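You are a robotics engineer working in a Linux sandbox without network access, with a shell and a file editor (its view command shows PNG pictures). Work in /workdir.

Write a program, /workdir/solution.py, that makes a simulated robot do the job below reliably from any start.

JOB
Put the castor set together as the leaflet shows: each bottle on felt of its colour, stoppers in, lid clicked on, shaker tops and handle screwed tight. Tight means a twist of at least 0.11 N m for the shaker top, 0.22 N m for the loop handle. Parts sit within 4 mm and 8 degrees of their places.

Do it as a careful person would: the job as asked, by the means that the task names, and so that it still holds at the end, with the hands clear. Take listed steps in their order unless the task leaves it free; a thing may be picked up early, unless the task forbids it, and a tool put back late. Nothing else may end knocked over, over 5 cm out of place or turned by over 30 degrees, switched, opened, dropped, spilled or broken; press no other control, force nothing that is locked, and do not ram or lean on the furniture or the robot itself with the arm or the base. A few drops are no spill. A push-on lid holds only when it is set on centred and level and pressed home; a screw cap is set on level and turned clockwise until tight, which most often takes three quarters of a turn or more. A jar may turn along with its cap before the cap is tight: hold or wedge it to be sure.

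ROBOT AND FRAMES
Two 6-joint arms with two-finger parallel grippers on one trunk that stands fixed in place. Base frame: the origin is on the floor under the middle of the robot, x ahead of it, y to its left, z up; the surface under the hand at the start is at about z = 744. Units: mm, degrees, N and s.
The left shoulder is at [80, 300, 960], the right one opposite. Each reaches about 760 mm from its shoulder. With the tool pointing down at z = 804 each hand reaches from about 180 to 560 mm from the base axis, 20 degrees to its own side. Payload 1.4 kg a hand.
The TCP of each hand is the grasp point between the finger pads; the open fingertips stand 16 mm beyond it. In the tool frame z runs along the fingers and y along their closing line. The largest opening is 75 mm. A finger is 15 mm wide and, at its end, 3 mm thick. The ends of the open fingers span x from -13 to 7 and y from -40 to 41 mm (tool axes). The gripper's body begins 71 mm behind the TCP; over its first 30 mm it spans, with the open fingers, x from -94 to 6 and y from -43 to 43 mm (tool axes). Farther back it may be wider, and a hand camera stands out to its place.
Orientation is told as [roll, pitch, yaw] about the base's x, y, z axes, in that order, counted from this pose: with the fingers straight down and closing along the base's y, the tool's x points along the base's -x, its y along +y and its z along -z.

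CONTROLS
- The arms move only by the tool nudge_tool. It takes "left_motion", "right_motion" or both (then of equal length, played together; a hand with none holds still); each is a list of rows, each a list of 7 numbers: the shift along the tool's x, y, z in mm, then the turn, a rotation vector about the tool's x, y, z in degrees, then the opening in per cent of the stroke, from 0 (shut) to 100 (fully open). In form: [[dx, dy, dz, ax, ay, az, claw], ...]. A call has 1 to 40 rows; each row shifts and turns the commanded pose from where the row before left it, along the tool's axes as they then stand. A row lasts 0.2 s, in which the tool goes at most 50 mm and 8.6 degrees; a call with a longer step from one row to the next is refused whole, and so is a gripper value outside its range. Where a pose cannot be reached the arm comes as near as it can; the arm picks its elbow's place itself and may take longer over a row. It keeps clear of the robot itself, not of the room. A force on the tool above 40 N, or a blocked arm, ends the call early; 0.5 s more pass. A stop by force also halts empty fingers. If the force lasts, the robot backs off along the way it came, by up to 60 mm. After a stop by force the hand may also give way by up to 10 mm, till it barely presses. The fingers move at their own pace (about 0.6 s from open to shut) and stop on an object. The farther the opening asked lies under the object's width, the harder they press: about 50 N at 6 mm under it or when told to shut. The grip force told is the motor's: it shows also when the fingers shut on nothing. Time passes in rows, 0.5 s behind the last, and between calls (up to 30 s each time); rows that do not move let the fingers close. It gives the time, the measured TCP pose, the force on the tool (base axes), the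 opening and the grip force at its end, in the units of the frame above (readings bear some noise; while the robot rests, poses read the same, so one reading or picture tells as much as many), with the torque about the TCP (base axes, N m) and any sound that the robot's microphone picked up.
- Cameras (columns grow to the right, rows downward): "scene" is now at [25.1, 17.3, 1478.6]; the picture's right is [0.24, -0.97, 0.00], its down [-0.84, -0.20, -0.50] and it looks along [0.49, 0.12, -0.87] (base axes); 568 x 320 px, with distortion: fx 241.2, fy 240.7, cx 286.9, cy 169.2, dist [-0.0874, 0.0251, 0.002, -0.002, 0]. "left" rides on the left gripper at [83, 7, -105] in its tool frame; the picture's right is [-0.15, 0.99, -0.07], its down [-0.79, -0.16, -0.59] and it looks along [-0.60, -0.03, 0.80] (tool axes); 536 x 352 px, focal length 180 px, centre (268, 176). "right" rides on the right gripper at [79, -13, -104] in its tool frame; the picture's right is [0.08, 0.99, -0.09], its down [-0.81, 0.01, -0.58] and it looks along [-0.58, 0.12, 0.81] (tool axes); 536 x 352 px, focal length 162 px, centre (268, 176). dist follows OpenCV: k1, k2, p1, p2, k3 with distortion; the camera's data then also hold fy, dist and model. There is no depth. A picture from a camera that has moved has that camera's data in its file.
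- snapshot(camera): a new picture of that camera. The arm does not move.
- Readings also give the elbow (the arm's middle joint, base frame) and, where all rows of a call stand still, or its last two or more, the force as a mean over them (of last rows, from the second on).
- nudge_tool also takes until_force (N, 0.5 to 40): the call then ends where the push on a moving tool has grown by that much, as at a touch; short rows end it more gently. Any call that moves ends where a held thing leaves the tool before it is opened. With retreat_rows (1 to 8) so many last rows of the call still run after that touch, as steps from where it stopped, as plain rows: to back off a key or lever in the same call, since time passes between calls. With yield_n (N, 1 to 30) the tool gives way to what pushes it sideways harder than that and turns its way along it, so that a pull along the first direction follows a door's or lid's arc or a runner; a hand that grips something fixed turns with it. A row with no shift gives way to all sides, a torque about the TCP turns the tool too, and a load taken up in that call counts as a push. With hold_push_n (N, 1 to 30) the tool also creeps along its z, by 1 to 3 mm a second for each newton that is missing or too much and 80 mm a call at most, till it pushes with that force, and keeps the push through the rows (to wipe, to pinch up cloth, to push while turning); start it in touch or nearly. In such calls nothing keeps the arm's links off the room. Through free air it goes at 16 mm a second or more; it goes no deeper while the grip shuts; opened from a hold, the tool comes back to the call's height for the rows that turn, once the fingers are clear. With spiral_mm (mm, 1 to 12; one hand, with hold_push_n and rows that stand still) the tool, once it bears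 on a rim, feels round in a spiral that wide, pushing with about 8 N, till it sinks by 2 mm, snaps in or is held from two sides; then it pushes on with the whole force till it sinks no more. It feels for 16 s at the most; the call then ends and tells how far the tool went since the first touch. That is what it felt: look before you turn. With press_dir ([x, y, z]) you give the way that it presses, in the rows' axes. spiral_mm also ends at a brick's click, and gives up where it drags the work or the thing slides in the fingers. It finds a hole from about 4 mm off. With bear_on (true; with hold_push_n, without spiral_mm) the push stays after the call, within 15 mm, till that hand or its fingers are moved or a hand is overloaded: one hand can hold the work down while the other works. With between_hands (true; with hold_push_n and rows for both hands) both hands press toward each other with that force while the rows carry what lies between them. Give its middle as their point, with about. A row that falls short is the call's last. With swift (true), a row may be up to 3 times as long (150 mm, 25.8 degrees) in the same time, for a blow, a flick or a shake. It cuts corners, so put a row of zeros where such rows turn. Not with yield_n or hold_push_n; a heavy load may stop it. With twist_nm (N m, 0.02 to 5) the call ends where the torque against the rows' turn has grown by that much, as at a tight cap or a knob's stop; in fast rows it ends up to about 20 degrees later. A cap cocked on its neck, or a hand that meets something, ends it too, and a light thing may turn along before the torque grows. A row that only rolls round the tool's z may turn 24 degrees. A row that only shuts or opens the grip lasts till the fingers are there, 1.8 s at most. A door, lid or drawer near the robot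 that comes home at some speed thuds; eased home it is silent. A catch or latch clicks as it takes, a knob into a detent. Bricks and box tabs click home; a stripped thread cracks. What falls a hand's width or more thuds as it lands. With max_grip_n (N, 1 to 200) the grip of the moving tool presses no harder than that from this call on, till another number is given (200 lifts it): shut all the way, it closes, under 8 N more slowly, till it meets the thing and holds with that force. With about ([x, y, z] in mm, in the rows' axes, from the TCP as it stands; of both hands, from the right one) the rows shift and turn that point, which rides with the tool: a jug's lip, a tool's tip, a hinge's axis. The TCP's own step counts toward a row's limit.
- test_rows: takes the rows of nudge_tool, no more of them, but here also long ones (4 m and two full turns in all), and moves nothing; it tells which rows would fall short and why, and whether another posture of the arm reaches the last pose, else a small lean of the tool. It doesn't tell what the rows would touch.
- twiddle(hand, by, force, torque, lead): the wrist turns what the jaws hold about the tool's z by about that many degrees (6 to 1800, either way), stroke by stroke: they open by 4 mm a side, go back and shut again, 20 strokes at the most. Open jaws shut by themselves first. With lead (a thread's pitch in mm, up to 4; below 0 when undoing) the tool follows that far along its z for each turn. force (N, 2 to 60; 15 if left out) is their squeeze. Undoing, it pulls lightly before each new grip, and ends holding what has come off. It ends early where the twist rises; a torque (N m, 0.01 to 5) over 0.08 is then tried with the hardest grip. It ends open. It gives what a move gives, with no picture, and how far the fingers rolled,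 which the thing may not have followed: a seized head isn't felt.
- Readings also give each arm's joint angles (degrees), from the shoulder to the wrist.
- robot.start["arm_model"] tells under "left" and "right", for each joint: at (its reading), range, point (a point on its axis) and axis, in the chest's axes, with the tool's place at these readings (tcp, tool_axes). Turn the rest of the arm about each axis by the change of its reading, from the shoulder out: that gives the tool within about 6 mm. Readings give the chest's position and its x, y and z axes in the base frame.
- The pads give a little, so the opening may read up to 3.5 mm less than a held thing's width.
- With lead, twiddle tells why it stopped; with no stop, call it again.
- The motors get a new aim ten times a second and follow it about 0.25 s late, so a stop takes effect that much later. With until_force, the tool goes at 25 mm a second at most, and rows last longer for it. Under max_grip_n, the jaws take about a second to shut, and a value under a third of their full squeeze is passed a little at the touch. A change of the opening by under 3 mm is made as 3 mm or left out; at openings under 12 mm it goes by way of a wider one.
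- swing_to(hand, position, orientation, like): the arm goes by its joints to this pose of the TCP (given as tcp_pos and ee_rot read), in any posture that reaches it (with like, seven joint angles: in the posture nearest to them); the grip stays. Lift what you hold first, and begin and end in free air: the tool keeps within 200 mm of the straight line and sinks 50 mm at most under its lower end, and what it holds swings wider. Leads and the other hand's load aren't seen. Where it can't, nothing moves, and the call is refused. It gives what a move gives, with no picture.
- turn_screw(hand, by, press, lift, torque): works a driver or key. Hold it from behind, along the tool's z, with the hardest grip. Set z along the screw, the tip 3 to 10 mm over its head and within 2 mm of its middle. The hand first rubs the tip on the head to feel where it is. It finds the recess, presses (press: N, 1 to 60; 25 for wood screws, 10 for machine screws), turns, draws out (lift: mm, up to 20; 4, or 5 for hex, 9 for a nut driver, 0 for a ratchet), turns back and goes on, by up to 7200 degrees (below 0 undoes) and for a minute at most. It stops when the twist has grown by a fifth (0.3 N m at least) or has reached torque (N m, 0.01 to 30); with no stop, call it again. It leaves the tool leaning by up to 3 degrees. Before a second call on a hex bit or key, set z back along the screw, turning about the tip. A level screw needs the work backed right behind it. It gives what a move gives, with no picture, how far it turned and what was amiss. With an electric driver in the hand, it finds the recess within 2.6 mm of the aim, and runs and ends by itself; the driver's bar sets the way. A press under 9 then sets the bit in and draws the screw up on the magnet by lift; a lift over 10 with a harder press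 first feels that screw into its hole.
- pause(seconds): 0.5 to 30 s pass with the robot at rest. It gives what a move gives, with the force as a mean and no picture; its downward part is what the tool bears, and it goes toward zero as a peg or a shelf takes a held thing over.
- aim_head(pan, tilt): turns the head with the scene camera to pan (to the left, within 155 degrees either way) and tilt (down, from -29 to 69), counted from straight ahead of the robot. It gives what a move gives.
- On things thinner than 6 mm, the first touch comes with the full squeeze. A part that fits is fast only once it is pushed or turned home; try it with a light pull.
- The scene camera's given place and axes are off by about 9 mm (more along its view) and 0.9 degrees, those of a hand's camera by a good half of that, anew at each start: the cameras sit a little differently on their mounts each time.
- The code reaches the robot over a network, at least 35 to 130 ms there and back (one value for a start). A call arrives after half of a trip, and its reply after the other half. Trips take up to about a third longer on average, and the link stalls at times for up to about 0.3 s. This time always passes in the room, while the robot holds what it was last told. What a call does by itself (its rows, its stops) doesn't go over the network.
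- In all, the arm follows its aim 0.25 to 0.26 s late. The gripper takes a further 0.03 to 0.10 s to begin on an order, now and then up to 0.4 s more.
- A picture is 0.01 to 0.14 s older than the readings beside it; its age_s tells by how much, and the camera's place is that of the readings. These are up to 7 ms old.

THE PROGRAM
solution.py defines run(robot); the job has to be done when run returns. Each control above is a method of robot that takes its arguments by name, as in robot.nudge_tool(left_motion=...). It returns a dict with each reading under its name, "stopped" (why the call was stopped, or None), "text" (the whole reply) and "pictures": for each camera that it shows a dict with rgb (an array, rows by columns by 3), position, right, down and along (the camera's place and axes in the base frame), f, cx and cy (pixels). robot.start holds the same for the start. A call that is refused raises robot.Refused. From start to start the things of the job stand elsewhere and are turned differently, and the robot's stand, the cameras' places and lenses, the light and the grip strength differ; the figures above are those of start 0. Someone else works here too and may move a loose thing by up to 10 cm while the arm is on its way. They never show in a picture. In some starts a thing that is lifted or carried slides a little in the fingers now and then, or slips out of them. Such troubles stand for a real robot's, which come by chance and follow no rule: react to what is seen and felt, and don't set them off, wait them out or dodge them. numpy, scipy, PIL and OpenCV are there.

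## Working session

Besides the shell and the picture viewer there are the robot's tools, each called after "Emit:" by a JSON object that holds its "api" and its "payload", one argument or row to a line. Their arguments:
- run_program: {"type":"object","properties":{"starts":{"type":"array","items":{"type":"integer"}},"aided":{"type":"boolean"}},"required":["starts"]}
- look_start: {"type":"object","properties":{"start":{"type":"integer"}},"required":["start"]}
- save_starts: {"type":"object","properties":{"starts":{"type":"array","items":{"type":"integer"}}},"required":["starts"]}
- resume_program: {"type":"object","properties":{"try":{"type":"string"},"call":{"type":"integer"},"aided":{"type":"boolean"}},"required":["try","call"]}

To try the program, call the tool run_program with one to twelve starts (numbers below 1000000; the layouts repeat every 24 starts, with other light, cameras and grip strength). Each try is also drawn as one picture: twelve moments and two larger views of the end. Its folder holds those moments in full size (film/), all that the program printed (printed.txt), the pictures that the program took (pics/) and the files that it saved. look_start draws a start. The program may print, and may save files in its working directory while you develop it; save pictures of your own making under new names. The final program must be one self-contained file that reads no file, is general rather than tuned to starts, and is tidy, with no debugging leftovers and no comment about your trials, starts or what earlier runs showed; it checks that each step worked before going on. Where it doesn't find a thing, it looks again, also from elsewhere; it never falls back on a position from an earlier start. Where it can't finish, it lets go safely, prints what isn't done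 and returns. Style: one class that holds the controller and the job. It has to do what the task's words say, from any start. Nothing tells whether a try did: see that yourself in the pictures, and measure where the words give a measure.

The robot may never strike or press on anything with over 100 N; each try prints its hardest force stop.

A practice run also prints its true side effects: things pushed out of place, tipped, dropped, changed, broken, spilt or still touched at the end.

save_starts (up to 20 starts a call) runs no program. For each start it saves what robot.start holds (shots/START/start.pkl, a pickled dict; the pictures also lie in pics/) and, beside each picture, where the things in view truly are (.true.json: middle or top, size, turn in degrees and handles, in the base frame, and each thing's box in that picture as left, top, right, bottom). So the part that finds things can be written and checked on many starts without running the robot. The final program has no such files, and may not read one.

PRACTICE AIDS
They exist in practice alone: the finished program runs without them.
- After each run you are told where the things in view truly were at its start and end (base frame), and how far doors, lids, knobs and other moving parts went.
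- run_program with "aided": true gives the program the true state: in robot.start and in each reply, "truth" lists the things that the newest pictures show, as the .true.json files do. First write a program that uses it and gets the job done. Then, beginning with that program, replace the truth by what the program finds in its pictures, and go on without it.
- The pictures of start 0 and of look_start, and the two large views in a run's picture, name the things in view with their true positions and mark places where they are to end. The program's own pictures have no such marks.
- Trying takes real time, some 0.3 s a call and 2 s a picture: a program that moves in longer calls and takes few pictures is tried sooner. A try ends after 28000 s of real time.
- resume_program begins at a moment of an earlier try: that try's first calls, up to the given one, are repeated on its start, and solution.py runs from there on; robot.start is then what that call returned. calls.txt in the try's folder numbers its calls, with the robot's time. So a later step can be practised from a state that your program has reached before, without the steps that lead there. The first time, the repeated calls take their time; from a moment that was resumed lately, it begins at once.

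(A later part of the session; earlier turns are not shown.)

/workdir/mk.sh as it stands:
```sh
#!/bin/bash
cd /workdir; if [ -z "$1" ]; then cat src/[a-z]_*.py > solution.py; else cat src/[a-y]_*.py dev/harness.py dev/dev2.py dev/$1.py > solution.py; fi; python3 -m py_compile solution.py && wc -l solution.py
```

```bash
cd /workdir; cat dev/harness.py dev/dev2.py dev/full.py; cat dev/lib.py; ls runs | tail -15; nproc
```

```text
import pickle,time,os,glob,traceback,sys
np.set_printoptions(suppress=True,linewidth=200,precision=1)
NAMES={'castor stand':'stand','bottle frame':'frame','red vinegar bottle':'red','yellow oil bottle':'yellow','green pepper shaker':'green','white salt shaker':'white','blue mustard jar':'blue','glass stopper':'stopper','shaker top':'top','mustard lid':'lid','loop handle':'handle','stopper holder':'holder'}
CAP=[1800]
class Cap(BaseException): pass
class Tap:
    def __init__(s,robot,n=0): s.r=robot;s.n=s.n0=n;s.start=robot.start;s.Refused=robot.Refused;s.truth=[];s.keep(robot.start)
    def keep(s,r):
        t=r.get('truth')
        if t: s.truth=t['things'] if isinstance(t,dict) else t
    def __getattr__(s,k):
        def f(**kw):
            if s.n-s.n0>CAP[0]: P('CAP',verdict(s.truth) if s.truth else '');raise Cap
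            t0=time.time();cpu=time.process_time();s.n+=1;r=getattr(s.r,k)(**kw);s.keep(r);fr=sys._getframe(1);st=[]
            while fr and fr.f_code.co_name not in('run','assemble','advance','main'): st.append(fr.f_code.co_name);fr=fr.f_back
            pickle.dump(dict(n=s.n,k=k,t0=t0,t1=time.time(),cpu=cpu,kw=kw,r={a:b for a,b in r.items() if a not in('pictures','truth')},truth=s.truth,st=list(dict.fromkeys(st[::-1])),arms={h:dict(aim=a.aim,lags=a.lags,way=a.way,claw=a.claw) for h,a in JOB[0].arms.items()} if JOB else None),open('calls.pkl','ab'))
            extra=[l for l in r['text'].split('\n') if l and not l.startswith(('time_s','left_','right_','chest','head'))]
            if k=='nudge_tool' and (r['stopped'] or any(w in r['text'] for w in('reach','sound','heard','click','thud'))): P('!!',s.n,' | '.join(dict.fromkeys(l for l in extra if not l.startswith(('left joints','right joints','stops so'))))[:130])
            return r
        return f
def save(job,name,tag=''):
    r,job.robot=job.robot,None;mh,job.mishaps=job.mishaps,None;rd=job.reading;job.reading={k:v for k,v in rd.items() if k!='pictures'}
    for v in job.views: v.edges={}
    pickle.dump((r.n,job.__dict__),open(name+'.pkl','wb'));job.robot=r;job.mishaps=mh;P('#',tag,name,'t',round(rd['time_s']))
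def restore(cls,robot,run,name):
    n,d=pickle.load(open(f'/workdir/runs/{run}/{name}.pkl','rb'))
    job=cls.__new__(cls);job.__dict__=d;job.robot=Tap(robot,n);job.mishaps=(RuntimeError,ValueError,robot.Refused);JOB[:]=[job]
    for a in job.arms.values():
        if not hasattr(a,'lags'): a.way=np.ones(6);a.lags=np.r_[FRICTION, np.zeros(7)];a.lag_doubt=np.diag(np.r_[np.full(12, 0.2 ** 2), 0])
    return job
FITS=[];_refine=refine
def refine(views,kind,*a,**k):
    f=_refine(views,kind,*a,**k);FITS[:]=[f];return f
SH=[];_fit=fit_shape
def fit_shape(*a,**k):
    f=_fit(*a,**k);SH[:]=SH[-1:]+[f];return f
_print=print
def P(*a):
    _print(*[np.round(x,1) if isinstance(x,(np.ndarray,float,list)) else x for x in a],file=open('log.txt','a'))
def print(*a): P('PRINT',*a,JOB[0].robot.n if JOB else '');_print(*a)
JOB=[]
def tilt(P): return round(np.degrees(np.arctan2(-P[2,0],-P[2,2])))
class Dev(CastorJob):
    def look(s,arm):
        v=super().look(arm);JOB[:]=[s]
        if s.known():
            for x in s.robot.truth:
                c=[t for t in s.known() if t.name.split()[0]==NAMES.get(x['name'])];d=min([length(middle_of(t.kind,t.pose)[:2]-x['centre'][:2]) for t in c]+[999])
                if 22<d<999 and not any(t is a.held for t in c for a in s.arms.values()) and x['centre'] not in s.__dict__.setdefault('told',[]): s.told.append(x['centre']);P('TRUTH off',x['name'],round(d),x['centre'],x['tilt'],'call',s.robot.n)
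            if not s.views: pickle.dump(Record(n=s.robot.n,rgb=cv2.imencode('.png',v.rgb)[1],pose=v.pose,tool=v.tool,f=v.f,centre=v.centre,opening=arm.opening,hand=arm.hand,held=arm.held and arm.held.name,grip=arm.grip,poses={k:t.pose for k,t in s.things.items()},truth=s.robot.truth),open('views.pkl','ab'))
        return v
    def tr(s,t,pose=None):
        pose=t.pose if pose is None else pose;c=[x for x in s.robot.truth if NAMES.get(x['name'])==t.name.split()[0]]
        if not c or pose is None: return ''
        m=middle_of(t.kind,pose);x=min(c,key=lambda x:length(m-x['centre']));return f"e-t {np.round(m-x['centre'],1)} t{x['tilt']} y{x['yaw']:.0f}"
    def F(s,a): return np.array(s.reading[a.hand+'_wrist_force'])
    def take_stock(s):
        save(s,'sv');super().take_stock();P('stock',s.scale*100,s.table,repr([t.name for t in s.things.values() if t.pose is None]))
    def advance(s,t):
        save(s,'c%d'%s.robot.n,t.name.upper());super().advance(t)
        if t.done: P('  =>',(t.pose-s.goal_of(t))[:3,3],s.tr(t))
    def refit(s,views,t,*a,**k):
        r=super().refit(views,t,*a,**k);f=FITS[-1];P('  fit' if r else 'LOST',s.robot.n,t.name,len(views),f.step[:6 if t.kind in('frame','stand','handle') else 3],int(100*f.score),s.tr(t,f.pose));return r
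    def check_grip(s,a,v,*k):
        g=a.grip;super().check_grip(a,v,*k);P('  held' if g is a.grip else 'MOVED %s %s'%((a.grip-g)[:3,3].round(1),turn_of(rigid(a.grip)[:3,:3]@rigid(g)[:3,:3].T).round()),s.robot.n,a.opening,s.tr(a.held,s.carried(a)))
    def check_swing(s,a):
        SH.clear();r=super().check_swing(a);P('SWUNG' if r else '  side',s.robot.n,*[x for f in SH for x in(f.step[:6],int(100*f.score))],s.tr(a.held,s.carried(a)));return r
    def plan_carry(s,t,g,*a):
        r=super().plan_carry(t,g,*a);P(' plan' if r[2] is g else 'STAGE %s %s'%(t.name,r[2][:2,3]),r[0].arm.hand,tilt(r[0].tool),tilt(r[1].tool),r[0].width,'cost',r[0].cost,r[1].cost);return r
    def settle(s,*a,**k): s.err=super().settle(*a,**k);return s.err
    def drive(s,a,*k,**kw):
        r=super().drive(a,*k,**kw)
        if getattr(s,'T',None) is not None: s.trace.append('%.0f,%.0f,%.1f:%.0f'%(*(apply(tool_now(a),PAD)-apply(s.T,PAD)),s.F(a)[2]))
        return r
    def press(s,a,T,F,*k):
        s.T=T;s.trace=[];r=super().press(a,T,F,*k);s.T=None;P('  press',s.robot.n,s.err[:3],*s.trace,a.opening);return r
    def straighten(s,t): P('STRAIGHTEN',t.name,lean_of(t.pose),s.tr(t));super().straighten(t)
    def rethread(s,a,t): P('RETHREAD',s.tr(t));super().rethread(a,t);P('RETHREAD',s.tr(t))
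    def find_route(s,a,g,m,c):
        r=super().find_route(a,g,m,c)
        if m: P(' route',s.robot.n,c,r is not None)
        return r
    def search(s,t): super().search(t);P('FOUND',t.name,s.tr(t),s.robot.n)
    def start_thread(s,a,t):
        h=heading(tool_now(a)[:3,1]);r=super().start_thread(a,t);P('  thread' if r else 'LOOSE',round(wrap(h-heading(tool_now(a)[:3,1])-100)+100),s.tr(t,s.carried(a)));return r
    def stroke(s,a,t,turn):
        ti=tilt(tool_now(a));n=len(t.twists);super().stroke(a,t,turn);w=np.array(t.twists[n-1:]);x=s.tru(t);b=s.tru(s.things[STEPS[t.name] if t.kind=='top' else 'stand'])
        P('  stroke',s.robot.n,a.hand[0],ti,round(turn),'o%.0f'%a.opening,*(100*w[1:]).astype(int),'rel',round(wrap(x['yaw']-b['yaw'])),s.tr(t));return w
    def tru(s,t):
        c=[x for x in s.robot.truth if NAMES.get(x['name'])==t.name.split()[0]];return min(c,key=lambda x:length(middle_of(t.kind,t.pose)-x['centre'])) if c else dict(yaw=0,centre=[0,0,0],tilt=0)
    def withdraw(s):
        super().withdraw();import resource;P('END',s.robot.n,'t',s.reading['time_s'],'MB',resource.getrusage(0).ru_maxrss//1024,'cpu',time.process_time())
        if s.robot.truth: P('VERDICT',verdict(s.robot.truth))
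def verdict(T):
    g=lambda n:[x for x in T if NAMES.get(x['name'])==n];st=g('stand')[0];c=np.array(st['centre']);k=(g('frame')[0]['centre'][2]-c[2])/18;k=st.get('size',[180*k])[0]/180;o=[]
    for n,p,h in(('yellow','stopper',59),('red','stopper',59),('white','top',46.8),('green','top',46.8),('blue','lid',47.3)):
        b=np.array(g(n)[0]['centre']);x=min(g(p),key=lambda x:length(b-x['centre']));d=x['centre']-b
        o.append('%s %.0f %.0f/%.0f'%(n[0],length((b-c-rotation(UP*(st['yaw']+54))@SEATS[n]*k)[:2]),length(d[:2]),d[2]-h*k))
    d=g('handle')[0]['centre']-c;return '; '.join(o)+' handle %.0f/%.0f tilt %d'%(length(d[:2]),d[2]-102*k,max(x.get('tilt',0) for x in T if x['name'] in NAMES))
def run(robot):
    try: main(robot)
    except Cap: pass
def main(robot): Dev(Tap(robot)).run()
from util import *
import time,os
_src=''.join(open(f).read() for f in sorted(glob.glob('/workdir/src/[a-y]_*.py')));open('/tmp/all.py','w').write(_src);exec(compile(_src,'/tmp/all.py','exec'))
np.set_printoptions(suppress=True,linewidth=200,precision=2)
def plane(v,o,ex,ey,xr,yr,px,grid=10,gam=.8):
    X,Y=np.meshgrid(np.arange(xr[0],xr[1],1/px),np.arange(yr[1],yr[0],-1/px))
    uv=project(v,o+X[...,None]*ex+Y[...,None]*ey).astype(np.float32)
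    im=(255*(cv2.remap(v.rgb,uv,None,cv2.INTER_CUBIC)/255)**gam).astype(np.uint8)
    if grid:
      for x in np.arange(-300,300,grid):
        for y in np.arange(-300,300,grid): cv2.circle(im,(int(round((x-xr[0])*px)),int(round((yr[1]-y)*px))),1,(0,255,255) if x%50 and y%50 else (255,0,255),-1)
    return im
def side(v,o,s,xr,yr,px,grid=10):
    d=unit((o-v.pose[:3,3])*[1,1,0]);return plane(v,o,np.cross(d,UP)*s,UP*s,xr,yr,px,grid)
def overlay(v,items,size=300,pad=12,others=()):
    P=[project(v,outline(v,sh,po,[h for t in others for h in hulls_of(v,t.shape.pieces,t.pose)])[0]) for sh,po in items]
    A=np.vstack(P)
    if len(A)==0: return np.zeros((size,size,3),np.uint8)
    c=(A.max(0)+A.min(0))/2;k=size/(np.ptp(A,axis=0).max()+2*pad)
    sg=-1 if v.arm else 1
    im=cv2.warpAffine(v.rgb,np.c_[np.eye(2)*k*sg,size/2-sg*k*c],(size,size),flags=cv2.INTER_CUBIC);im=(255*(im/255)**.8).astype(np.uint8)
    for p,col in zip(P,[(0,255,255),(255,0,255),(255,255,0),(0,255,0)]*5):
        u=np.clip(np.round((p-c)*k*sg+size/2).astype(int),0,size-2);im[u[:,1],u[:,0]]=col;im[u[:,1],u[:,0]+1]=col
    return im
sys.path.insert(0,'/workdir');from tr import truth
NAMES={'castor stand':'stand','bottle frame':'frame','red vinegar bottle':'red','yellow oil bottle':'yellow','green pepper shaker':'green','white salt shaker':'white','blue mustard jar':'blue','glass stopper':'stopper','shaker top':'top','mustard lid':'lid','loop handle':'handle','stopper holder':'holder'}
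KIND=dict(red='bottle',yellow='bottle',green='shaker',white='shaker',blue='jar')
def job(path,name='cal'):
    n,d=pickle.load(open(glob.glob(f'/workdir/runs/{path}/{name}.pkl')[-1],'rb'));s=CastorJob.__new__(CastorJob);s.__dict__=d;s.mishaps=(RuntimeError,);return s
SV=(1,3,10,15,2,5,7,14,20,22,23)
def sv(k):
    s=CastorJob.__new__(CastorJob);s.__dict__=pickle.load(open(f'/workdir/dev/sv/{k}.pkl','rb'));return s
def merged(V,pose,ex,ey,o,xr,yr,px,n=5,grid=10):
    o=apply(pose,o);return np.mean([plane(v,o,pose[:3,:3]@ex,pose[:3,:3]@ey,xr,yr,px,grid) for v in best_views(V,o,n)],0).astype(np.uint8)
def seen(run):
    out=[];f=open(f'/workdir/runs/{run}/views.pkl','rb')
    while True:
        try: v=pickle.load(f)
        except EOFError: return {v.n:v for v in out}
        v.rgb=cv2.imdecode(v.rgb,1);v.arm=True;v.edges={};v.clear=(~paint(v,hulls_of(v,hand_pieces(v.opening),v.tool),3)).astype(np.uint8);out.append(v)
def show(v,names,size=300,pad=12):
    return overlay(v,[(SHAPES[PARTS[n]],v.tool@v.grip if v.held==n else v.poses[n]) for n in names],size,pad)
def tilt(P): return round(np.degrees(np.arctan2(-P[2,0],-P[2,2])))
def calls(run):
    out={};f=open(f'/workdir/runs/{run}/calls.pkl','rb')
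    while True:
        try: c=Record(**pickle.load(f));out[c.n]=c
        except EOFError: return out
def state(s,c):
    for h,a in s.arms.items():
        a.__dict__.update(c.arms[h]);a.motors=read_motors(a,c.r);a.opening=c.r[h+'_grip_width']
def last(run,n=1e9): return job(run,'c%d'%max(k for k in(int(f.split('/c')[-1][:-4]) for f in glob.glob(f'/workdir/runs/{run}/c[0-9]*.pkl')) if k<=n))
def trace(run,n0,n1,hand,*names,more=None):
    C=calls(run);s=last(run,n0);a=s.arms[hand];f=lambda v,d=0:' '.join('%.*f'%(d,x) for x in v)
    for n in range(n0,n1+1):
        c=C[n]
        if c.k=='snapshot': continue
        state(s,c);T=tool_now(a);p=apply(T,PAD)
        X=[min([x for x in c.truth if NAMES.get(x['name'])==m],key=lambda x:length(p-x['centre']),default=None) for m in names]
        print(n,[x for x in c.st if x not in('drive','follow')][-1][:7],f(p,1),'F',f(c.r[hand+'_wrist_force']),'o%.0f'%a.opening,*['| '+f(x['centre'])+' t%s'%x['tilt'] for x in X if x],more(s,a,c) if more else '')
039_start31
039_start33
039_start34
039_start36
039_start37
040_start13
040_start26
040_start27
040_start30
040_start32
040_start34
040_start35
040_start38
040_start40
040_start5
2
```

```bash
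cd /workdir; for r in 035 036 039 040; do echo $r $(ls -d runs/${r}_* | sed 's/.*start//' | sort -n | awk '{printf "%s(%s) ",$1,$1%24}'); done; ./mk.sh full; df -h . | tail -1; du -sh runs
```

```text
035 0(0) 4(4) 6(6) 7(7) 8(8) 10(10) 11(11) 12(12) 13(13) 14(14) 17(17) 19(19)
036 1(1) 2(2) 3(3) 5(5) 8(8) 15(15) 16(16) 19(19) 20(20) 21(21) 22(22) 23(23)
039 16(16) 19(19) 20(20) 24(0) 25(1) 28(4) 29(5) 31(7) 33(9) 34(10) 36(12) 37(13)
040 5(5) 13(13) 26(2) 27(3) 30(6) 32(8) 34(10) 35(11) 38(14) 40(16)
2245 solution.py
/dev/vda        252G   17G   65G  21% /
14G	runs
```

Emit:
{"api": "run_program", "payload": {
  "starts": [50,51,54,56,59,62,63,65,66,69,70,71],
  "aided": true
}}

```text
start 50: the program ran to its end; ended at 2468 s after 1165 calls; force stops 0; side effects: none; picture: runs/041_start50/film.png
truly, at the start (base frame, mm): castor stand middle [446.0, 106.0, 790.0], turned -90.0 degrees; bottle frame middle [347.0, -108.0, 763.0], turned 115.0 degrees; red vinegar bottle middle [653.0, 85.0, 801.0], turned -26.0 degrees; yellow oil bottle middle [623.0, 448.0, 801.0], turned 76.0 degrees; green pepper shaker middle [281.0, 149.0, 794.0], turned 9.0 degrees; white salt shaker middle [409.0, 297.0, 794.0], turned -140.0 degrees; blue mustard jar middle [460.0, 403.0, 790.0], turned -79.0 degrees; glass stopper middle [518.0, 271.0, 771.0], turned -130.0 degrees; glass stopper middle [617.0, 44.0, 771.0], turned -177.0 degrees; shaker top middle [675.0, 386.0, 761.0], turned -149.0 degrees; shaker top middle [532.0, 548.0, 761.0], turned -159.0 degrees; mustard lid middle [446.0, 518.0, 766.0], turned -106.0 degrees; loop handle middle [565.0, -262.0, 763.0], turned 46.0 degrees; stopper holder middle [488.0, -135.0, 763.0], turned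 -83.0 degrees
truly, at the end (base frame, mm): castor stand middle [446.0, 107.0, 790.0], turned -90.0 degrees; bottle frame middle [450.0, 110.0, 808.0], turned 126.0 degrees; red vinegar bottle middle [490.0, 139.0, 816.0], turned -35.0 degrees; yellow oil bottle middle [489.0, 75.0, 816.0], turned 38.0 degrees; green pepper shaker middle [429.0, 56.0, 809.0], turned -42.0 degrees; white salt shaker middle [430.0, 157.0, 809.0], turned 121.0 degrees; blue mustard jar middle [391.0, 107.0, 805.0], turned -131.0 degrees; glass stopper middle [489.0, 75.0, 874.0], turned -166.0 degrees; glass stopper middle [489.0, 139.0, 874.0], turned -139.0 degrees; shaker top middle [430.0, 157.0, 855.0], turned -165.0 degrees; shaker top middle [429.0, 56.0, 855.0], turned -177.0 degrees; mustard lid middle [391.0, 107.0, 852.0], turned -172.0 degrees; loop handle middle [446.0, 107.0, 890.0], turned -146.0 degrees
The castor set is assembled.

start 51: the program ran to its end; ended at 2865 s after 1338 calls; force stops 0; side effects: none; picture: runs/041_start51/film.png
truly, at the start (base frame, mm): castor stand middle [509.0, 167.0, 781.0], turned -101.0 degrees; bottle frame middle [390.0, -85.0, 752.0], turned 139.0 degrees; red vinegar bottle middle [379.0, 275.0, 793.0], turned -110.0 degrees; yellow oil bottle middle [637.0, 454.0, 793.0], turned -109.0 degrees; green pepper shaker middle [394.0, 355.0, 785.0], turned -13.0 degrees; white salt shaker middle [424.0, 423.0, 785.0], turned 150.0 degrees; blue mustard jar middle [445.0, 306.0, 781.0], turned 27.0 degrees; glass stopper middle [330.0, 96.0, 760.0], turned 165.0 degrees; glass stopper middle [278.0, 63.0, 760.0], turned 62.0 degrees; shaker top middle [543.0, 341.0, 749.0], turned -11.0 degrees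; shaker top middle [657.0, 260.0, 749.0], turned 102.0 degrees; mustard lid middle [559.0, 590.0, 754.0], turned -172.0 degrees; loop handle middle [617.0, -33.0, 750.0], turned -156.0 degrees; stopper holder middle [554.0, -85.0, 752.0], turned -99.0 degrees
truly, at the end (base frame, mm): castor stand middle [509.0, 168.0, 781.0], turned -101.0 degrees; bottle frame middle [508.0, 173.0, 801.0], turned -172.0 degrees; red vinegar bottle middle [563.0, 193.0, 810.0], turned -127.0 degrees; yellow oil bottle middle [550.0, 125.0, 810.0], turned -141.0 degrees; green pepper shaker middle [482.0, 117.0, 802.0], turned -107.0 degrees; white salt shaker middle [502.0, 225.0, 802.0], turned 71.0 degrees; blue mustard jar middle [451.0, 179.0, 798.0], turned 11.0 degrees; glass stopper middle [563.0, 194.0, 873.0], turned -151.0 degrees; glass stopper middle [550.0, 125.0, 873.0], turned 118.0 degrees; shaker top middle [502.0, 225.0, 853.0], turned 47.0 degrees; shaker top middle [482.0, 117.0, 853.0], turned 146.0 degrees; mustard lid middle [451.0, 179.0, 849.0], turned 142.0 degrees; loop handle middle [509.0, 168.0, 891.0], turned -177.0 degrees
Trying again: the handle has slipped out of the fingers.
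Trying again: a pose is out of reach.
Trying again: a pose is out of reach.
The castor set is assembled.

start 54: the program ran to its end; ended at 2837 s after 1363 calls; force stops 0; side effects: none; picture: runs/041_start54/film.png
truly, at the start (base frame, mm): castor stand middle [534.0, 76.0, 772.0], turned -113.0 degrees; bottle frame middle [375.0, -208.0, 745.0], turned -114.0 degrees; red vinegar bottle middle [325.0, 344.0, 782.0], turned 108.0 degrees; yellow oil bottle middle [392.0, 402.0, 782.0], turned 39.0 degrees; green pepper shaker middle [365.0, 156.0, 776.0], turned 3.0 degrees; white salt shaker middle [527.0, 306.0, 776.0], turned -142.0 degrees; blue mustard jar middle [402.0, 283.0, 772.0], turned 40.0 degrees; glass stopper middle [525.0, 221.0, 753.0], turned 80.0 degrees; glass stopper middle [645.0, -126.0, 753.0], turned 124.0 degrees; shaker top middle [447.0, 239.0, 743.0], turned -43.0 degrees; shaker top middle [314.0, 193.0, 743.0], turned -45.0 degrees; mustard lid middle [327.0, 458.0, 748.0], turned 24.0 degrees; loop handle middle [533.0, -166.0, 745.0], turned 150.0 degrees; stopper holder middle [588.0, -171.0, 745.0], turned -87.0 degrees
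truly, at the end (base frame, mm): castor stand middle [534.0, 76.0, 772.0], turned -113.0 degrees; bottle frame middle [529.0, 79.0, 790.0], turned -113.0 degrees; red vinegar bottle middle [586.0, 89.0, 798.0], turned 49.0 degrees; yellow oil bottle middle [561.0, 31.0, 798.0], turned -6.0 degrees; green pepper shaker middle [498.0, 36.0, 791.0], turned -67.0 degrees; white salt shaker middle [538.0, 129.0, 791.0], turned 114.0 degrees; blue mustard jar middle [484.0, 97.0, 787.0], turned 9.0 degrees; glass stopper middle [561.0, 30.0, 856.0], turned 66.0 degrees; glass stopper middle [587.0, 89.0, 856.0], turned 139.0 degrees; shaker top middle [538.0, 129.0, 837.0], turned 36.0 degrees; shaker top middle [498.0, 36.0, 837.0], turned 82.0 degrees; mustard lid middle [484.0, 97.0, 834.0], turned -37.0 degrees; loop handle middle [534.0, 76.0, 872.0], turned -177.0 degrees
The castor set is assembled.

start 56: the program ran to its end; ended at 2882 s after 1356 calls; force stops 0; side effects: none; picture: runs/041_start56/film.png
truly, at the start (base frame, mm): castor stand middle [481.0, -38.0, 778.0], turned 165.0 degrees; bottle frame middle [320.0, -292.0, 751.0], turned -149.0 degrees; red vinegar bottle middle [469.0, 152.0, 788.0], turned -104.0 degrees; yellow oil bottle middle [495.0, 406.0, 788.0], turned 158.0 degrees; green pepper shaker middle [352.0, 397.0, 781.0], turned -178.0 degrees; white salt shaker middle [652.0, 43.0, 781.0], turned -109.0 degrees; blue mustard jar middle [393.0, 132.0, 778.0], turned -77.0 degrees; glass stopper middle [457.0, -318.0, 759.0], turned -4.0 degrees; glass stopper middle [651.0, -95.0, 759.0], turned -52.0 degrees; shaker top middle [412.0, 393.0, 749.0], turned 142.0 degrees; shaker top middle [523.0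, 96.0, 749.0], turned -30.0 degrees; mustard lid middle [300.0, 25.0, 754.0], turned -101.0 degrees; loop handle middle [463.0, -437.0, 748.0], turned -120.0 degrees; stopper holder middle [585.0, -301.0, 751.0], turned -47.0 degrees
truly, at the end (base frame, mm): castor stand middle [481.0, -37.0, 778.0], turned 165.0 degrees; bottle frame middle [478.0, -40.0, 796.0], turned -52.0 degrees; red vinegar bottle middle [500.0, -88.0, 804.0], turned -125.0 degrees; yellow oil bottle middle [439.0, -70.0, 804.0], turned 92.0 degrees; green pepper shaker middle [437.0, -9.0, 797.0], turned 43.0 degrees; white salt shaker middle [534.0, -35.0, 797.0], turned 170.0 degrees; blue mustard jar middle [496.0, 15.0, 793.0], turned -85.0 degrees; glass stopper middle [439.0, -70.0, 861.0], turned 24.0 degrees; glass stopper middle [500.0, -88.0, 861.0], turned -52.0 degrees; shaker top middle [437.0, -9.0, 843.0], turned -155.0 degrees; shaker top middle [534.0, -35.0, 843.0], turned 91.0 degrees; mustard lid middle [496.0, 15.0, 839.0], turned -74.0 degrees; loop handle middle [481.0, -37.0, 877.0], turned 57.0 degrees
Trying again: the hand does not get to the top 1.
The castor set is assembled.

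start 59: the program ran to its end; ended at 2623 s after 1235 calls; force stops 0; side effects: none; picture: runs/041_start59/film.png
truly, at the start (base frame, mm): castor stand middle [428.0, 48.0, 786.0], turned -73.0 degrees; bottle frame middle [313.0, -159.0, 761.0], turned -168.0 degrees; red vinegar bottle middle [438.0, 237.0, 796.0], turned 147.0 degrees; yellow oil bottle middle [556.0, 181.0, 796.0], turned -8.0 degrees; green pepper shaker middle [305.0, 265.0, 790.0], turned 152.0 degrees; white salt shaker middle [390.0, 258.0, 790.0], turned -155.0 degrees; blue mustard jar middle [533.0, 245.0, 786.0], turned -121.0 degrees; glass stopper middle [503.0, -291.0, 768.0], turned -160.0 degrees; glass stopper middle [303.0, 77.0, 768.0], turned 6.0 degrees; shaker top middle [638.0, 411.0, 759.0], turned -56.0 degrees; shaker top middle [475.0, 431.0, 759.0], turned -58.0 degrees; mustard lid middle [562.0, 311.0, 763.0], turned -157.0 degrees; loop handle middle [371.0, -314.0, 757.0], turned 59.0 degrees; stopper holder middle [457.0, -238.0, 761.0], turned -150.0 degrees
truly, at the end (base frame, mm): castor stand middle [428.0, 48.0, 786.0], turned -74.0 degrees; bottle frame middle [425.0, 52.0, 804.0], turned -147.0 degrees; red vinegar bottle middle [460.0, 89.0, 811.0], turned 127.0 degrees; yellow oil bottle middle [476.0, 31.0, 811.0], turned -27.0 degrees; green pepper shaker middle [425.0, -3.0, 805.0], turned -99.0 degrees; white salt shaker middle [399.0, 90.0, 805.0], turned 23.0 degrees; blue mustard jar middle [378.0, 35.0, 801.0], turned -158.0 degrees; glass stopper middle [476.0, 31.0, 866.0], turned -119.0 degrees; glass stopper middle [460.0, 89.0, 866.0], turned 46.0 degrees; shaker top middle [399.0, 90.0, 848.0], turned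 147.0 degrees; shaker top middle [425.0, -3.0, 848.0], turned 11.0 degrees; mustard lid middle [378.0, 35.0, 845.0], turned 166.0 degrees; loop handle middle [428.0, 48.0, 881.0], turned 161.0 degrees
The castor set is assembled.

start 62: the program ran to its end; ended at 2664 s after 1303 calls; force stops 0; side effects: none; picture: runs/041_start62/film.png
truly, at the start (base frame, mm): castor stand middle [423.0, 263.0, 781.0], turned -172.0 degrees; bottle frame middle [349.0, 49.0, 753.0], turned -106.0 degrees; red vinegar bottle middle [258.0, 454.0, 792.0], turned -69.0 degrees; yellow oil bottle middle [439.0, 476.0, 792.0], turned -12.0 degrees; green pepper shaker middle [262.0, 314.0, 784.0], turned 76.0 degrees; white salt shaker middle [324.0, 537.0, 784.0], turned -12.0 degrees; blue mustard jar middle [637.0, 514.0, 780.0], turned -68.0 degrees; glass stopper middle [233.0, 199.0, 761.0], turned -81.0 degrees; glass stopper middle [575.0, -12.0, 761.0], turned 41.0 degrees; shaker top middle [501.0, 549.0, 751.0], turned 168.0 degrees; shaker top middle [301.0, 244.0, 751.0], turned -43.0 degrees; mustard lid middle [521.0, 618.0, 755.0], turned 93.0 degrees; loop handle middle [483.0, -54.0, 750.0], turned 12.0 degrees; stopper holder middle [528.0, -39.0, 753.0], turned -81.0 degrees
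truly, at the end (base frame, mm): castor stand middle [423.0, 263.0, 781.0], turned -172.0 degrees; bottle frame middle [418.0, 264.0, 800.0], turned -100.0 degrees; red vinegar bottle middle [461.0, 224.0, 808.0], turned -113.0 degrees; yellow oil bottle middle [396.0, 215.0, 808.0], turned -56.0 degrees; green pepper shaker middle [368.0, 274.0, 801.0], turned 19.0 degrees; white salt shaker middle [473.0, 287.0, 801.0], turned 142.0 degrees; blue mustard jar middle [415.0, 319.0, 797.0], turned -81.0 degrees; glass stopper middle [395.0, 214.0, 868.0], turned 60.0 degrees; glass stopper middle [461.0, 224.0, 868.0], turned 43.0 degrees; shaker top middle [368.0, 274.0, 848.0], turned -50.0 degrees; shaker top middle [473.0, 287.0, 848.0], turned -24.0 degrees; mustard lid middle [415.0, 319.0, 845.0], turned 66.0 degrees; loop handle middle [423.0, 263.0, 884.0], turned 174.0 degrees
The castor set is assembled.

start 63: the program ran to its end; ended at 2717 s after 1292 calls; force stops 0; side effects: none; picture: runs/041_start63/film.png
truly, at the start (base frame, mm): castor stand middle [533.0, 67.0, 771.0], turned -132.0 degrees; bottle frame middle [254.0, -164.0, 746.0], turned 8.0 degrees; red vinegar bottle middle [622.0, 363.0, 781.0], turned -143.0 degrees; yellow oil bottle middle [565.0, 318.0, 781.0], turned -124.0 degrees; green pepper shaker middle [791.0, 286.0, 775.0], turned 47.0 degrees; white salt shaker middle [322.0, -1.0, 775.0], turned -117.0 degrees; blue mustard jar middle [444.0, 242.0, 771.0], turned 51.0 degrees; glass stopper middle [331.0, 130.0, 753.0], turned 61.0 degrees; glass stopper middle [463.0, -263.0, 753.0], turned -66.0 degrees; shaker top middle [390.0, 124.0, 744.0], turned -139.0 degrees; shaker top middle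 [378.0, 176.0, 744.0], turned -164.0 degrees; mustard lid middle [708.0, 176.0, 748.0], turned -14.0 degrees; loop handle middle [385.0, -304.0, 753.0], turned -30.0 degrees; stopper holder middle [432.0, -231.0, 746.0], turned -134.0 degrees
truly, at the end (base frame, mm): castor stand middle [533.0, 65.0, 771.0], turned -133.0 degrees; bottle frame middle [537.0, 65.0, 788.0], turned 82.0 degrees; red vinegar bottle middle [583.0, 58.0, 796.0], turned -162.0 degrees; yellow oil bottle middle [541.0, 15.0, 796.0], turned -159.0 degrees; green pepper shaker middle [487.0, 40.0, 789.0], turned -47.0 degrees; white salt shaker middle [553.0, 111.0, 789.0], turned 158.0 degrees; blue mustard jar middle [496.0, 100.0, 786.0], turned 47.0 degrees; glass stopper middle [583.0, 58.0, 851.0], turned 74.0 degrees; glass stopper middle [542.0, 15.0, 850.0], turned 6.0 degrees; shaker top middle [553.0, 111.0, 833.0], turned -93.0 degrees; shaker top middle [487.0, 40.0, 833.0], turned -129.0 degrees; mustard lid middle [496.0, 100.0, 830.0], turned -31.0 degrees; loop handle middle [533.0, 65.0, 866.0], turned -165.0 degrees
The castor set is assembled.

start 65: the program ran to its end; ended at 2594 s after 1213 calls; force stops 0; side effects: none; picture: runs/041_start65/film.png
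truly, at the start (base frame, mm): castor stand middle [464.0, 71.0, 776.0], turned -105.0 degrees; bottle frame middle [367.0, -316.0, 747.0], turned 156.0 degrees; red vinegar bottle middle [386.0, 445.0, 787.0], turned 60.0 degrees; yellow oil bottle middle [477.0, 274.0, 787.0], turned 89.0 degrees; green pepper shaker middle [559.0, 251.0, 779.0], turned -132.0 degrees; white salt shaker middle [352.0, 250.0, 779.0], turned 124.0 degrees; blue mustard jar middle [327.0, 94.0, 775.0], turned -119.0 degrees; glass stopper middle [632.0, -82.0, 755.0], turned -78.0 degrees; glass stopper middle [582.0, -239.0, 755.0], turned 141.0 degrees; shaker top middle [334.0, 146.0, 744.0], turned -162.0 degrees; shaker top middle [504.0, -99.0, 744.0], turned 92.0 degrees; mustard lid middle [318.0, -105.0, 749.0], turned -100.0 degrees; loop handle middle [539.0, -363.0, 752.0], turned -5.0 degrees; stopper holder middle [517.0, -247.0, 747.0], turned -81.0 degrees
truly, at the end (base frame, mm): castor stand middle [463.0, 71.0, 776.0], turned -106.0 degrees; bottle frame middle [457.0, 73.0, 795.0], turned -106.0 degrees; red vinegar bottle middle [516.0, 90.0, 803.0], turned 9.0 degrees; yellow oil bottle middle [499.0, 27.0, 803.0], turned 53.0 degrees; green pepper shaker middle [431.0, 23.0, 796.0], turned 87.0 degrees; white salt shaker middle [460.0, 128.0, 796.0], turned -38.0 degrees; blue mustard jar middle [407.0, 87.0, 792.0], turned -111.0 degrees; glass stopper middle [516.0, 91.0, 865.0], turned -55.0 degrees; glass stopper middle [499.0, 28.0, 865.0], turned 180.0 degrees; shaker top middle [460.0, 128.0, 845.0], turned 10.0 degrees; shaker top middle [431.0, 23.0, 845.0], turned -46.0 degrees; mustard lid middle [407.0, 87.0, 841.0], turned -73.0 degrees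; loop handle middle [463.0, 71.0, 882.0], turned -99.0 degrees
Trying again: the blue jar has slipped out of the fingers.
The castor set is assembled.

start 66: the program ran to its end; ended at 2783 s after 1359 calls; force stops 0; side effects: none; picture: runs/041_start66/film.png
truly, at the start (base frame, mm): castor stand middle [477.0, -39.0, 778.0], turned -100.0 degrees; bottle frame middle [357.0, -226.0, 750.0], turned 4.0 degrees; red vinegar bottle middle [438.0, 212.0, 789.0], turned 105.0 degrees; yellow oil bottle middle [528.0, 290.0, 789.0], turned 178.0 degrees; green pepper shaker middle [713.0, 56.0, 782.0], turned 158.0 degrees; white salt shaker middle [338.0, 79.0, 782.0], turned -109.0 degrees; blue mustard jar middle [510.0, 179.0, 777.0], turned -74.0 degrees; glass stopper middle [547.0, -198.0, 758.0], turned -76.0 degrees; glass stopper middle [562.0, -447.0, 758.0], turned 70.0 degrees; shaker top middle [324.0, -35.0, 747.0], turned 76.0 degrees; shaker top middle [412.0, 374.0, 747.0], turned -154.0 degrees; mustard lid middle [373.0, 301.0, 752.0], turned 156.0 degrees; loop handle middle [612.0, -308.0, 746.0], turned -7.0 degrees; stopper holder middle [500.0, -304.0, 750.0], turned -85.0 degrees; leaflet middle [383.0, 806.0, 868.0], turned 173.0 degrees
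truly, at the end (base frame, mm): castor stand middle [478.0, -38.0, 778.0], turned -101.0 degrees; bottle frame middle [475.0, -43.0, 797.0], turned -28.0 degrees; red vinegar bottle middle [528.0, -14.0, 805.0], turned 87.0 degrees; yellow oil bottle middle [515.0, -79.0, 805.0], turned 131.0 degrees; green pepper shaker middle [451.0, -89.0, 798.0], turned 26.0 degrees; white salt shaker middle [470.0, 19.0, 798.0], turned -149.0 degrees; blue mustard jar middle [423.0, -28.0, 794.0], turned -108.0 degrees; glass stopper middle [528.0, -14.0, 866.0], turned -64.0 degrees; glass stopper middle [515.0, -79.0, 866.0], turned 112.0 degrees; shaker top middle [451.0, -89.0, 846.0], turned -75.0 degrees; shaker top middle [470.0, 19.0, 846.0], turned 75.0 degrees; mustard lid middle [423.0, -28.0, 843.0], turned 109.0 degrees; loop handle middle [478.0, -38.0, 883.0], turned 167.0 degrees
The castor set is assembled.

start 69: the program ran to its end; ended at 2505 s after 1179 calls; force stops 0; side effects: none; picture: runs/041_start69/film.png
truly, at the start (base frame, mm): castor stand middle [449.0, -150.0, 776.0], turned -108.0 degrees; bottle frame middle [236.0, -446.0, 746.0], turned -51.0 degrees; red vinegar bottle middle [412.0, 101.0, 787.0], turned 154.0 degrees; yellow oil bottle middle [441.0, 168.0, 787.0], turned 125.0 degrees; green pepper shaker middle [500.0, 82.0, 780.0], turned 6.0 degrees; white salt shaker middle [615.0, -195.0, 780.0], turned 59.0 degrees; blue mustard jar middle [506.0, -31.0, 775.0], turned 16.0 degrees; glass stopper middle [443.0, -471.0, 768.0], turned 134.0 degrees; glass stopper middle [536.0, -453.0, 755.0], turned 153.0 degrees; shaker top middle [395.0, 6.0, 744.0], turned 18.0 degrees; shaker top middle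 [316.0, -64.0, 744.0], turned 31.0 degrees; mustard lid middle [598.0, 102.0, 749.0], turned 164.0 degrees; loop handle middle [334.0, -285.0, 742.0], turned 9.0 degrees; stopper holder middle [451.0, -380.0, 746.0], turned -88.0 degrees; leaflet middle [406.0, 714.0, 864.0], turned 167.0 degrees
truly, at the end (base frame, mm): castor stand middle [448.0, -150.0, 776.0], turned -108.0 degrees; bottle frame middle [444.0, -155.0, 796.0], turned -36.0 degrees; red vinegar bottle middle [504.0, -132.0, 804.0], turned 130.0 degrees; yellow oil bottle middle [482.0, -197.0, 804.0], turned 87.0 degrees; green pepper shaker middle [412.0, -197.0, 797.0], turned -66.0 degrees; white salt shaker middle [447.0, -90.0, 797.0], turned 22.0 degrees; blue mustard jar middle [391.0, -132.0, 793.0], turned 8.0 degrees; glass stopper middle [482.0, -197.0, 868.0], turned 172.0 degrees; glass stopper middle [503.0, -132.0, 868.0], turned -169.0 degrees; shaker top middle [447.0, -90.0, 847.0], turned 29.0 degrees; shaker top middle [412.0, -197.0, 847.0], turned 30.0 degrees; mustard lid middle [391.0, -132.0, 844.0], turned 127.0 degrees; loop handle middle [448.0, -150.0, 886.0], turned 141.0 degrees
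The castor set is assembled.

start 70: the program ran to its end; ended at 2702 s after 1286 calls; force stops 0; side effects: none; picture: runs/041_start70/film.png
truly, at the start (base frame, mm): castor stand middle [484.0, 196.0, 782.0], turned -8.0 degrees; bottle frame middle [427.0, -120.0, 752.0], turned 54.0 degrees; red vinegar bottle middle [335.0, 288.0, 793.0], turned -141.0 degrees; yellow oil bottle middle [312.0, 195.0, 793.0], turned -21.0 degrees; green pepper shaker middle [415.0, 471.0, 785.0], turned -63.0 degrees; white salt shaker middle [523.0, 519.0, 785.0], turned -104.0 degrees; blue mustard jar middle [489.0, 428.0, 781.0], turned 173.0 degrees; glass stopper middle [638.0, -43.0, 761.0], turned 86.0 degrees; glass stopper middle [541.0, -14.0, 774.0], turned -15.0 degrees; shaker top middle [304.0, 85.0, 750.0], turned 68.0 degrees; shaker top middle [325.0, 412.0, 750.0], turned 111.0 degrees; mustard lid middle [340.0, 22.0, 755.0], turned 121.0 degrees; loop handle middle [608.0, 34.0, 753.0], turned 170.0 degrees; stopper holder middle [603.0, -85.0, 752.0], turned -60.0 degrees
truly, at the end (base frame, mm): castor stand middle [484.0, 196.0, 782.0], turned -8.0 degrees; bottle frame middle [489.0, 194.0, 801.0], turned 63.0 degrees; red vinegar bottle middle [456.0, 248.0, 810.0], turned -155.0 degrees; yellow oil bottle middle [524.0, 238.0, 810.0], turned 8.0 degrees; green pepper shaker middle [536.0, 171.0, 802.0], turned -142.0 degrees; white salt shaker middle [425.0, 187.0, 802.0], turned 172.0 degrees; blue mustard jar middle [475.0, 139.0, 798.0], turned 129.0 degrees; glass stopper middle [524.0, 238.0, 873.0], turned 117.0 degrees; glass stopper middle [456.0, 248.0, 873.0], turned 12.0 degrees; shaker top middle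 [536.0, 171.0, 852.0], turned 178.0 degrees; shaker top middle [425.0, 187.0, 852.0], turned 123.0 degrees; mustard lid middle [475.0, 139.0, 849.0], turned 150.0 degrees; loop handle middle [484.0, 196.0, 890.0], turned 18.0 degrees
The castor set is assembled.

start 71: the program ran to its end; ended at 2540 s after 1188 calls; force stops 0; side effects: none; picture: runs/041_start71/film.png
truly, at the start (base frame, mm): castor stand middle [374.0, 155.0, 790.0], turned 26.0 degrees; bottle frame middle [372.0, -142.0, 760.0], turned -91.0 degrees; red vinegar bottle middle [555.0, 344.0, 801.0], turned -61.0 degrees; yellow oil bottle middle [259.0, 521.0, 801.0], turned -52.0 degrees; green pepper shaker middle [374.0, 443.0, 794.0], turned 58.0 degrees; white salt shaker middle [298.0, 337.0, 794.0], turned -32.0 degrees; blue mustard jar middle [406.0, 322.0, 789.0], turned 17.0 degrees; glass stopper middle [599.0, -172.0, 769.0], turned 0.0 degrees; glass stopper middle [563.0, 113.0, 769.0], turned -125.0 degrees; shaker top middle [454.0, 463.0, 758.0], turned 138.0 degrees; shaker top middle [254.0, 393.0, 758.0], turned 31.0 degrees; mustard lid middle [354.0, 545.0, 763.0], turned -94.0 degrees; loop handle middle [398.0, -266.0, 757.0], turned 27.0 degrees; stopper holder middle [513.0, -127.0, 760.0], turned -86.0 degrees; old brown book middle [837.0, -339.0, 797.0], turned -84.0 degrees
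truly, at the end (base frame, mm): castor stand middle [374.0, 155.0, 790.0], turned 26.0 degrees; bottle frame middle [369.0, 151.0, 810.0], turned -47.0 degrees; red vinegar bottle middle [321.0, 183.0, 818.0], turned -87.0 degrees; yellow oil bottle middle [384.0, 214.0, 818.0], turned -108.0 degrees; green pepper shaker middle [433.0, 163.0, 811.0], turned -69.0 degrees; white salt shaker middle [330.0, 114.0, 811.0], turned -143.0 degrees; blue mustard jar middle [398.0, 101.0, 807.0], turned -9.0 degrees; glass stopper middle [321.0, 184.0, 882.0], turned 46.0 degrees; glass stopper middle [384.0, 214.0, 882.0], turned -95.0 degrees; shaker top middle [330.0, 114.0, 861.0], turned 30.0 degrees; shaker top middle [433.0, 163.0, 861.0], turned -121.0 degrees; mustard lid middle [398.0, 101.0, 858.0], turned -166.0 degrees; loop handle middle [374.0, 155.0, 900.0], turned 176.0 degrees
Trying again: the handle is not where it was.
The castor set is assembled.
```

```bash
cd /workdir; for d in runs/041_*; do echo "== $d: $(grep VERDICT $d/log.txt)"; done; for k in 51 56 65 71; do echo "=== $k"; grep -v '^  ' runs/041_start$k/log.txt | grep -v '^ plan' | cut -c1-150 | grep -B3 -A6 -E 'PRINT Try' ; done
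```

```text
== runs/041_start50: VERDICT y 1 0/-0; r 0 1/-0; w 2 0/-0; g 1 0/-0; b 1 0/0 handle 0/-0 tilt 0
== runs/041_start51: VERDICT y 1 0/-1; r 0 1/-1; w 2 0/1; g 2 0/1; b 0 0/0 handle 0/0 tilt 0
== runs/041_start54: VERDICT y 1 1/0; r 1 1/0; w 1 0/0; g 1 0/0; b 0 0/1 handle 0/0 tilt 0
== runs/041_start56: VERDICT y 1 0/-0; r 1 0/-0; w 1 0/0; g 1 0/0; b 1 0/0 handle 0/-0 tilt 0
== runs/041_start59: VERDICT y 1 0/-0; r 1 0/-0; w 1 0/-1; g 1 0/-1; b 1 0/-0 handle 0/-0 tilt 0
== runs/041_start62: VERDICT y 2 1/0; r 1 0/0; w 1 0/-1; g 1 0/-1; b 1 0/-0 handle 0/-1 tilt 0
== runs/041_start63: VERDICT y 2 1/-1; r 1 0/0; w 2 0/1; g 1 0/1; b 0 0/0 handle 0/0 tilt 1
== runs/041_start65: VERDICT y 1 1/0; r 1 1/0; w 1 0/0; g 0 0/0; b 1 0/-0 handle 0/-1 tilt 0
== runs/041_start66: VERDICT y 2 0/0; r 1 0/0; w 1 0/-0; g 2 0/-0; b 1 0/0 handle 0/0 tilt 0
== runs/041_start69: VERDICT y 1 0/0; r 0 1/0; w 1 0/-0; g 2 0/-0; b 1 0/0 handle 0/0 tilt 0
== runs/041_start70: VERDICT y 1 0/0; r 1 0/0; w 2 0/0; g 1 0/0; b 1 0/1 handle 0/-0 tilt 0
== runs/041_start71: VERDICT y 1 0/0; r 1 1/0; w 1 0/-0; g 0 0/-0; b 2 0/0 handle 0/0 tilt 0
=== 51
# HANDLE c926 t 1967
STAGE handle [ 352.8 -512.2] right -1 -2 13.5 cost 22.0 49.9
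!! 939 stopped in row 8 (right hand): the held thing left the tool; the commanded pose is now the measured one
PRINT Trying again: the handle has slipped out of the fingers. 941
# HANDLE c941 t 2024
FOUND handle e-t [-0.1 -5.4 -1. ] t91 y-146 951
STAGE handle [ 352.8 -512.2] right 33 50 11.1 cost 46.5 19.5
PRINT Trying again: a pose is out of reach. 957
# HANDLE c957 t 2089
FOUND handle e-t [-0.5 -5.3 -0.8] t91 y-146 967
STAGE handle [ 352.8 -512.2] right 33 50 11.1 cost 47.9 19.5
PRINT Trying again: a pose is out of reach. 973
# HANDLE c973 t 2147
FOUND handle e-t [-0.7 -5.3 -0.6] t91 y-146 983
MOVED [-0.6  2.7 -0.2] [-0.  0.  2.] 999 21.6 e-t [ 3.9 -2.3  1.5] t91 y-148
MOVED [-0.3  0.1  0. ] [ 0. -0. -0.] 1010 21.6 e-t [ 0.9 -2.6 -2.5] t1 y133
END 1338 t 2865.3 MB 382 cpu 341.2
VERDICT y 1 0/-1; r 0 1/-1; w 2 0/1; g 2 0/1; b 0 0/0 handle 0/0 tilt 0
=== 56
# STOPPER 1 c384 t 847
# STOPPER 2 c436 t 952
# TOP 1 c487 t 1049
PRINT Trying again: the hand does not get to the top 1. 704
# TOP 1 c707 t 1514
TRUTH off shaker top 445 [534. -35. 843.] 0 call 709
FOUND top 1 e-t [ 2.6  0.2 -3.3] t0 y-78 717
# TOP 2 c746 t 1599
# LID c944 t 2026
!! 984 heard: snap
=== 65
# RED BOTTLE c210 t 484
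# BLUE JAR c253 t 572
!! 266 stopped in row 7 (left hand): the held thing left the tool; the commanded pose is now the measured one
PRINT Trying again: the blue jar has slipped out of the fingers. 268
# BLUE JAR c271 t 611
FOUND blue jar e-t [-0.2 -0.2  0.8] t0 y-119 281
# WHITE SHAKER c327 t 739
# GREEN SHAKER c373 t 835
# STOPPER 1 c419 t 932
# STOPPER 2 c471 t 1036
=== 71
!! 876 heard: snap
# HANDLE c883 t 1914
LOST 890 handle 3 [-0.1 -0.3  0.3 -0.2 -0.1  0.8] 3 e-t [ 96.1 -67.9   3. ] t91 y-166
PRINT Trying again: the handle is not where it was. 890
# HANDLE c890 t 1944
FOUND handle e-t [-0.6  2.3  3.5] t91 y-166 901
MOVED [-0.  -0.4 -0.4] [ 0.  0. -1.] 914 21.6 e-t [-0.4  0.7  3.3] t91 y-166
MOVED [-0.2  1.2  0.1] [-1.  0.  1.] 925 21.6 e-t [-2.8 -0.9  0.5] t1 y-42
 route 1187 0.7 True
END 1188 t 2539.5 MB 369 cpu 271.5
```

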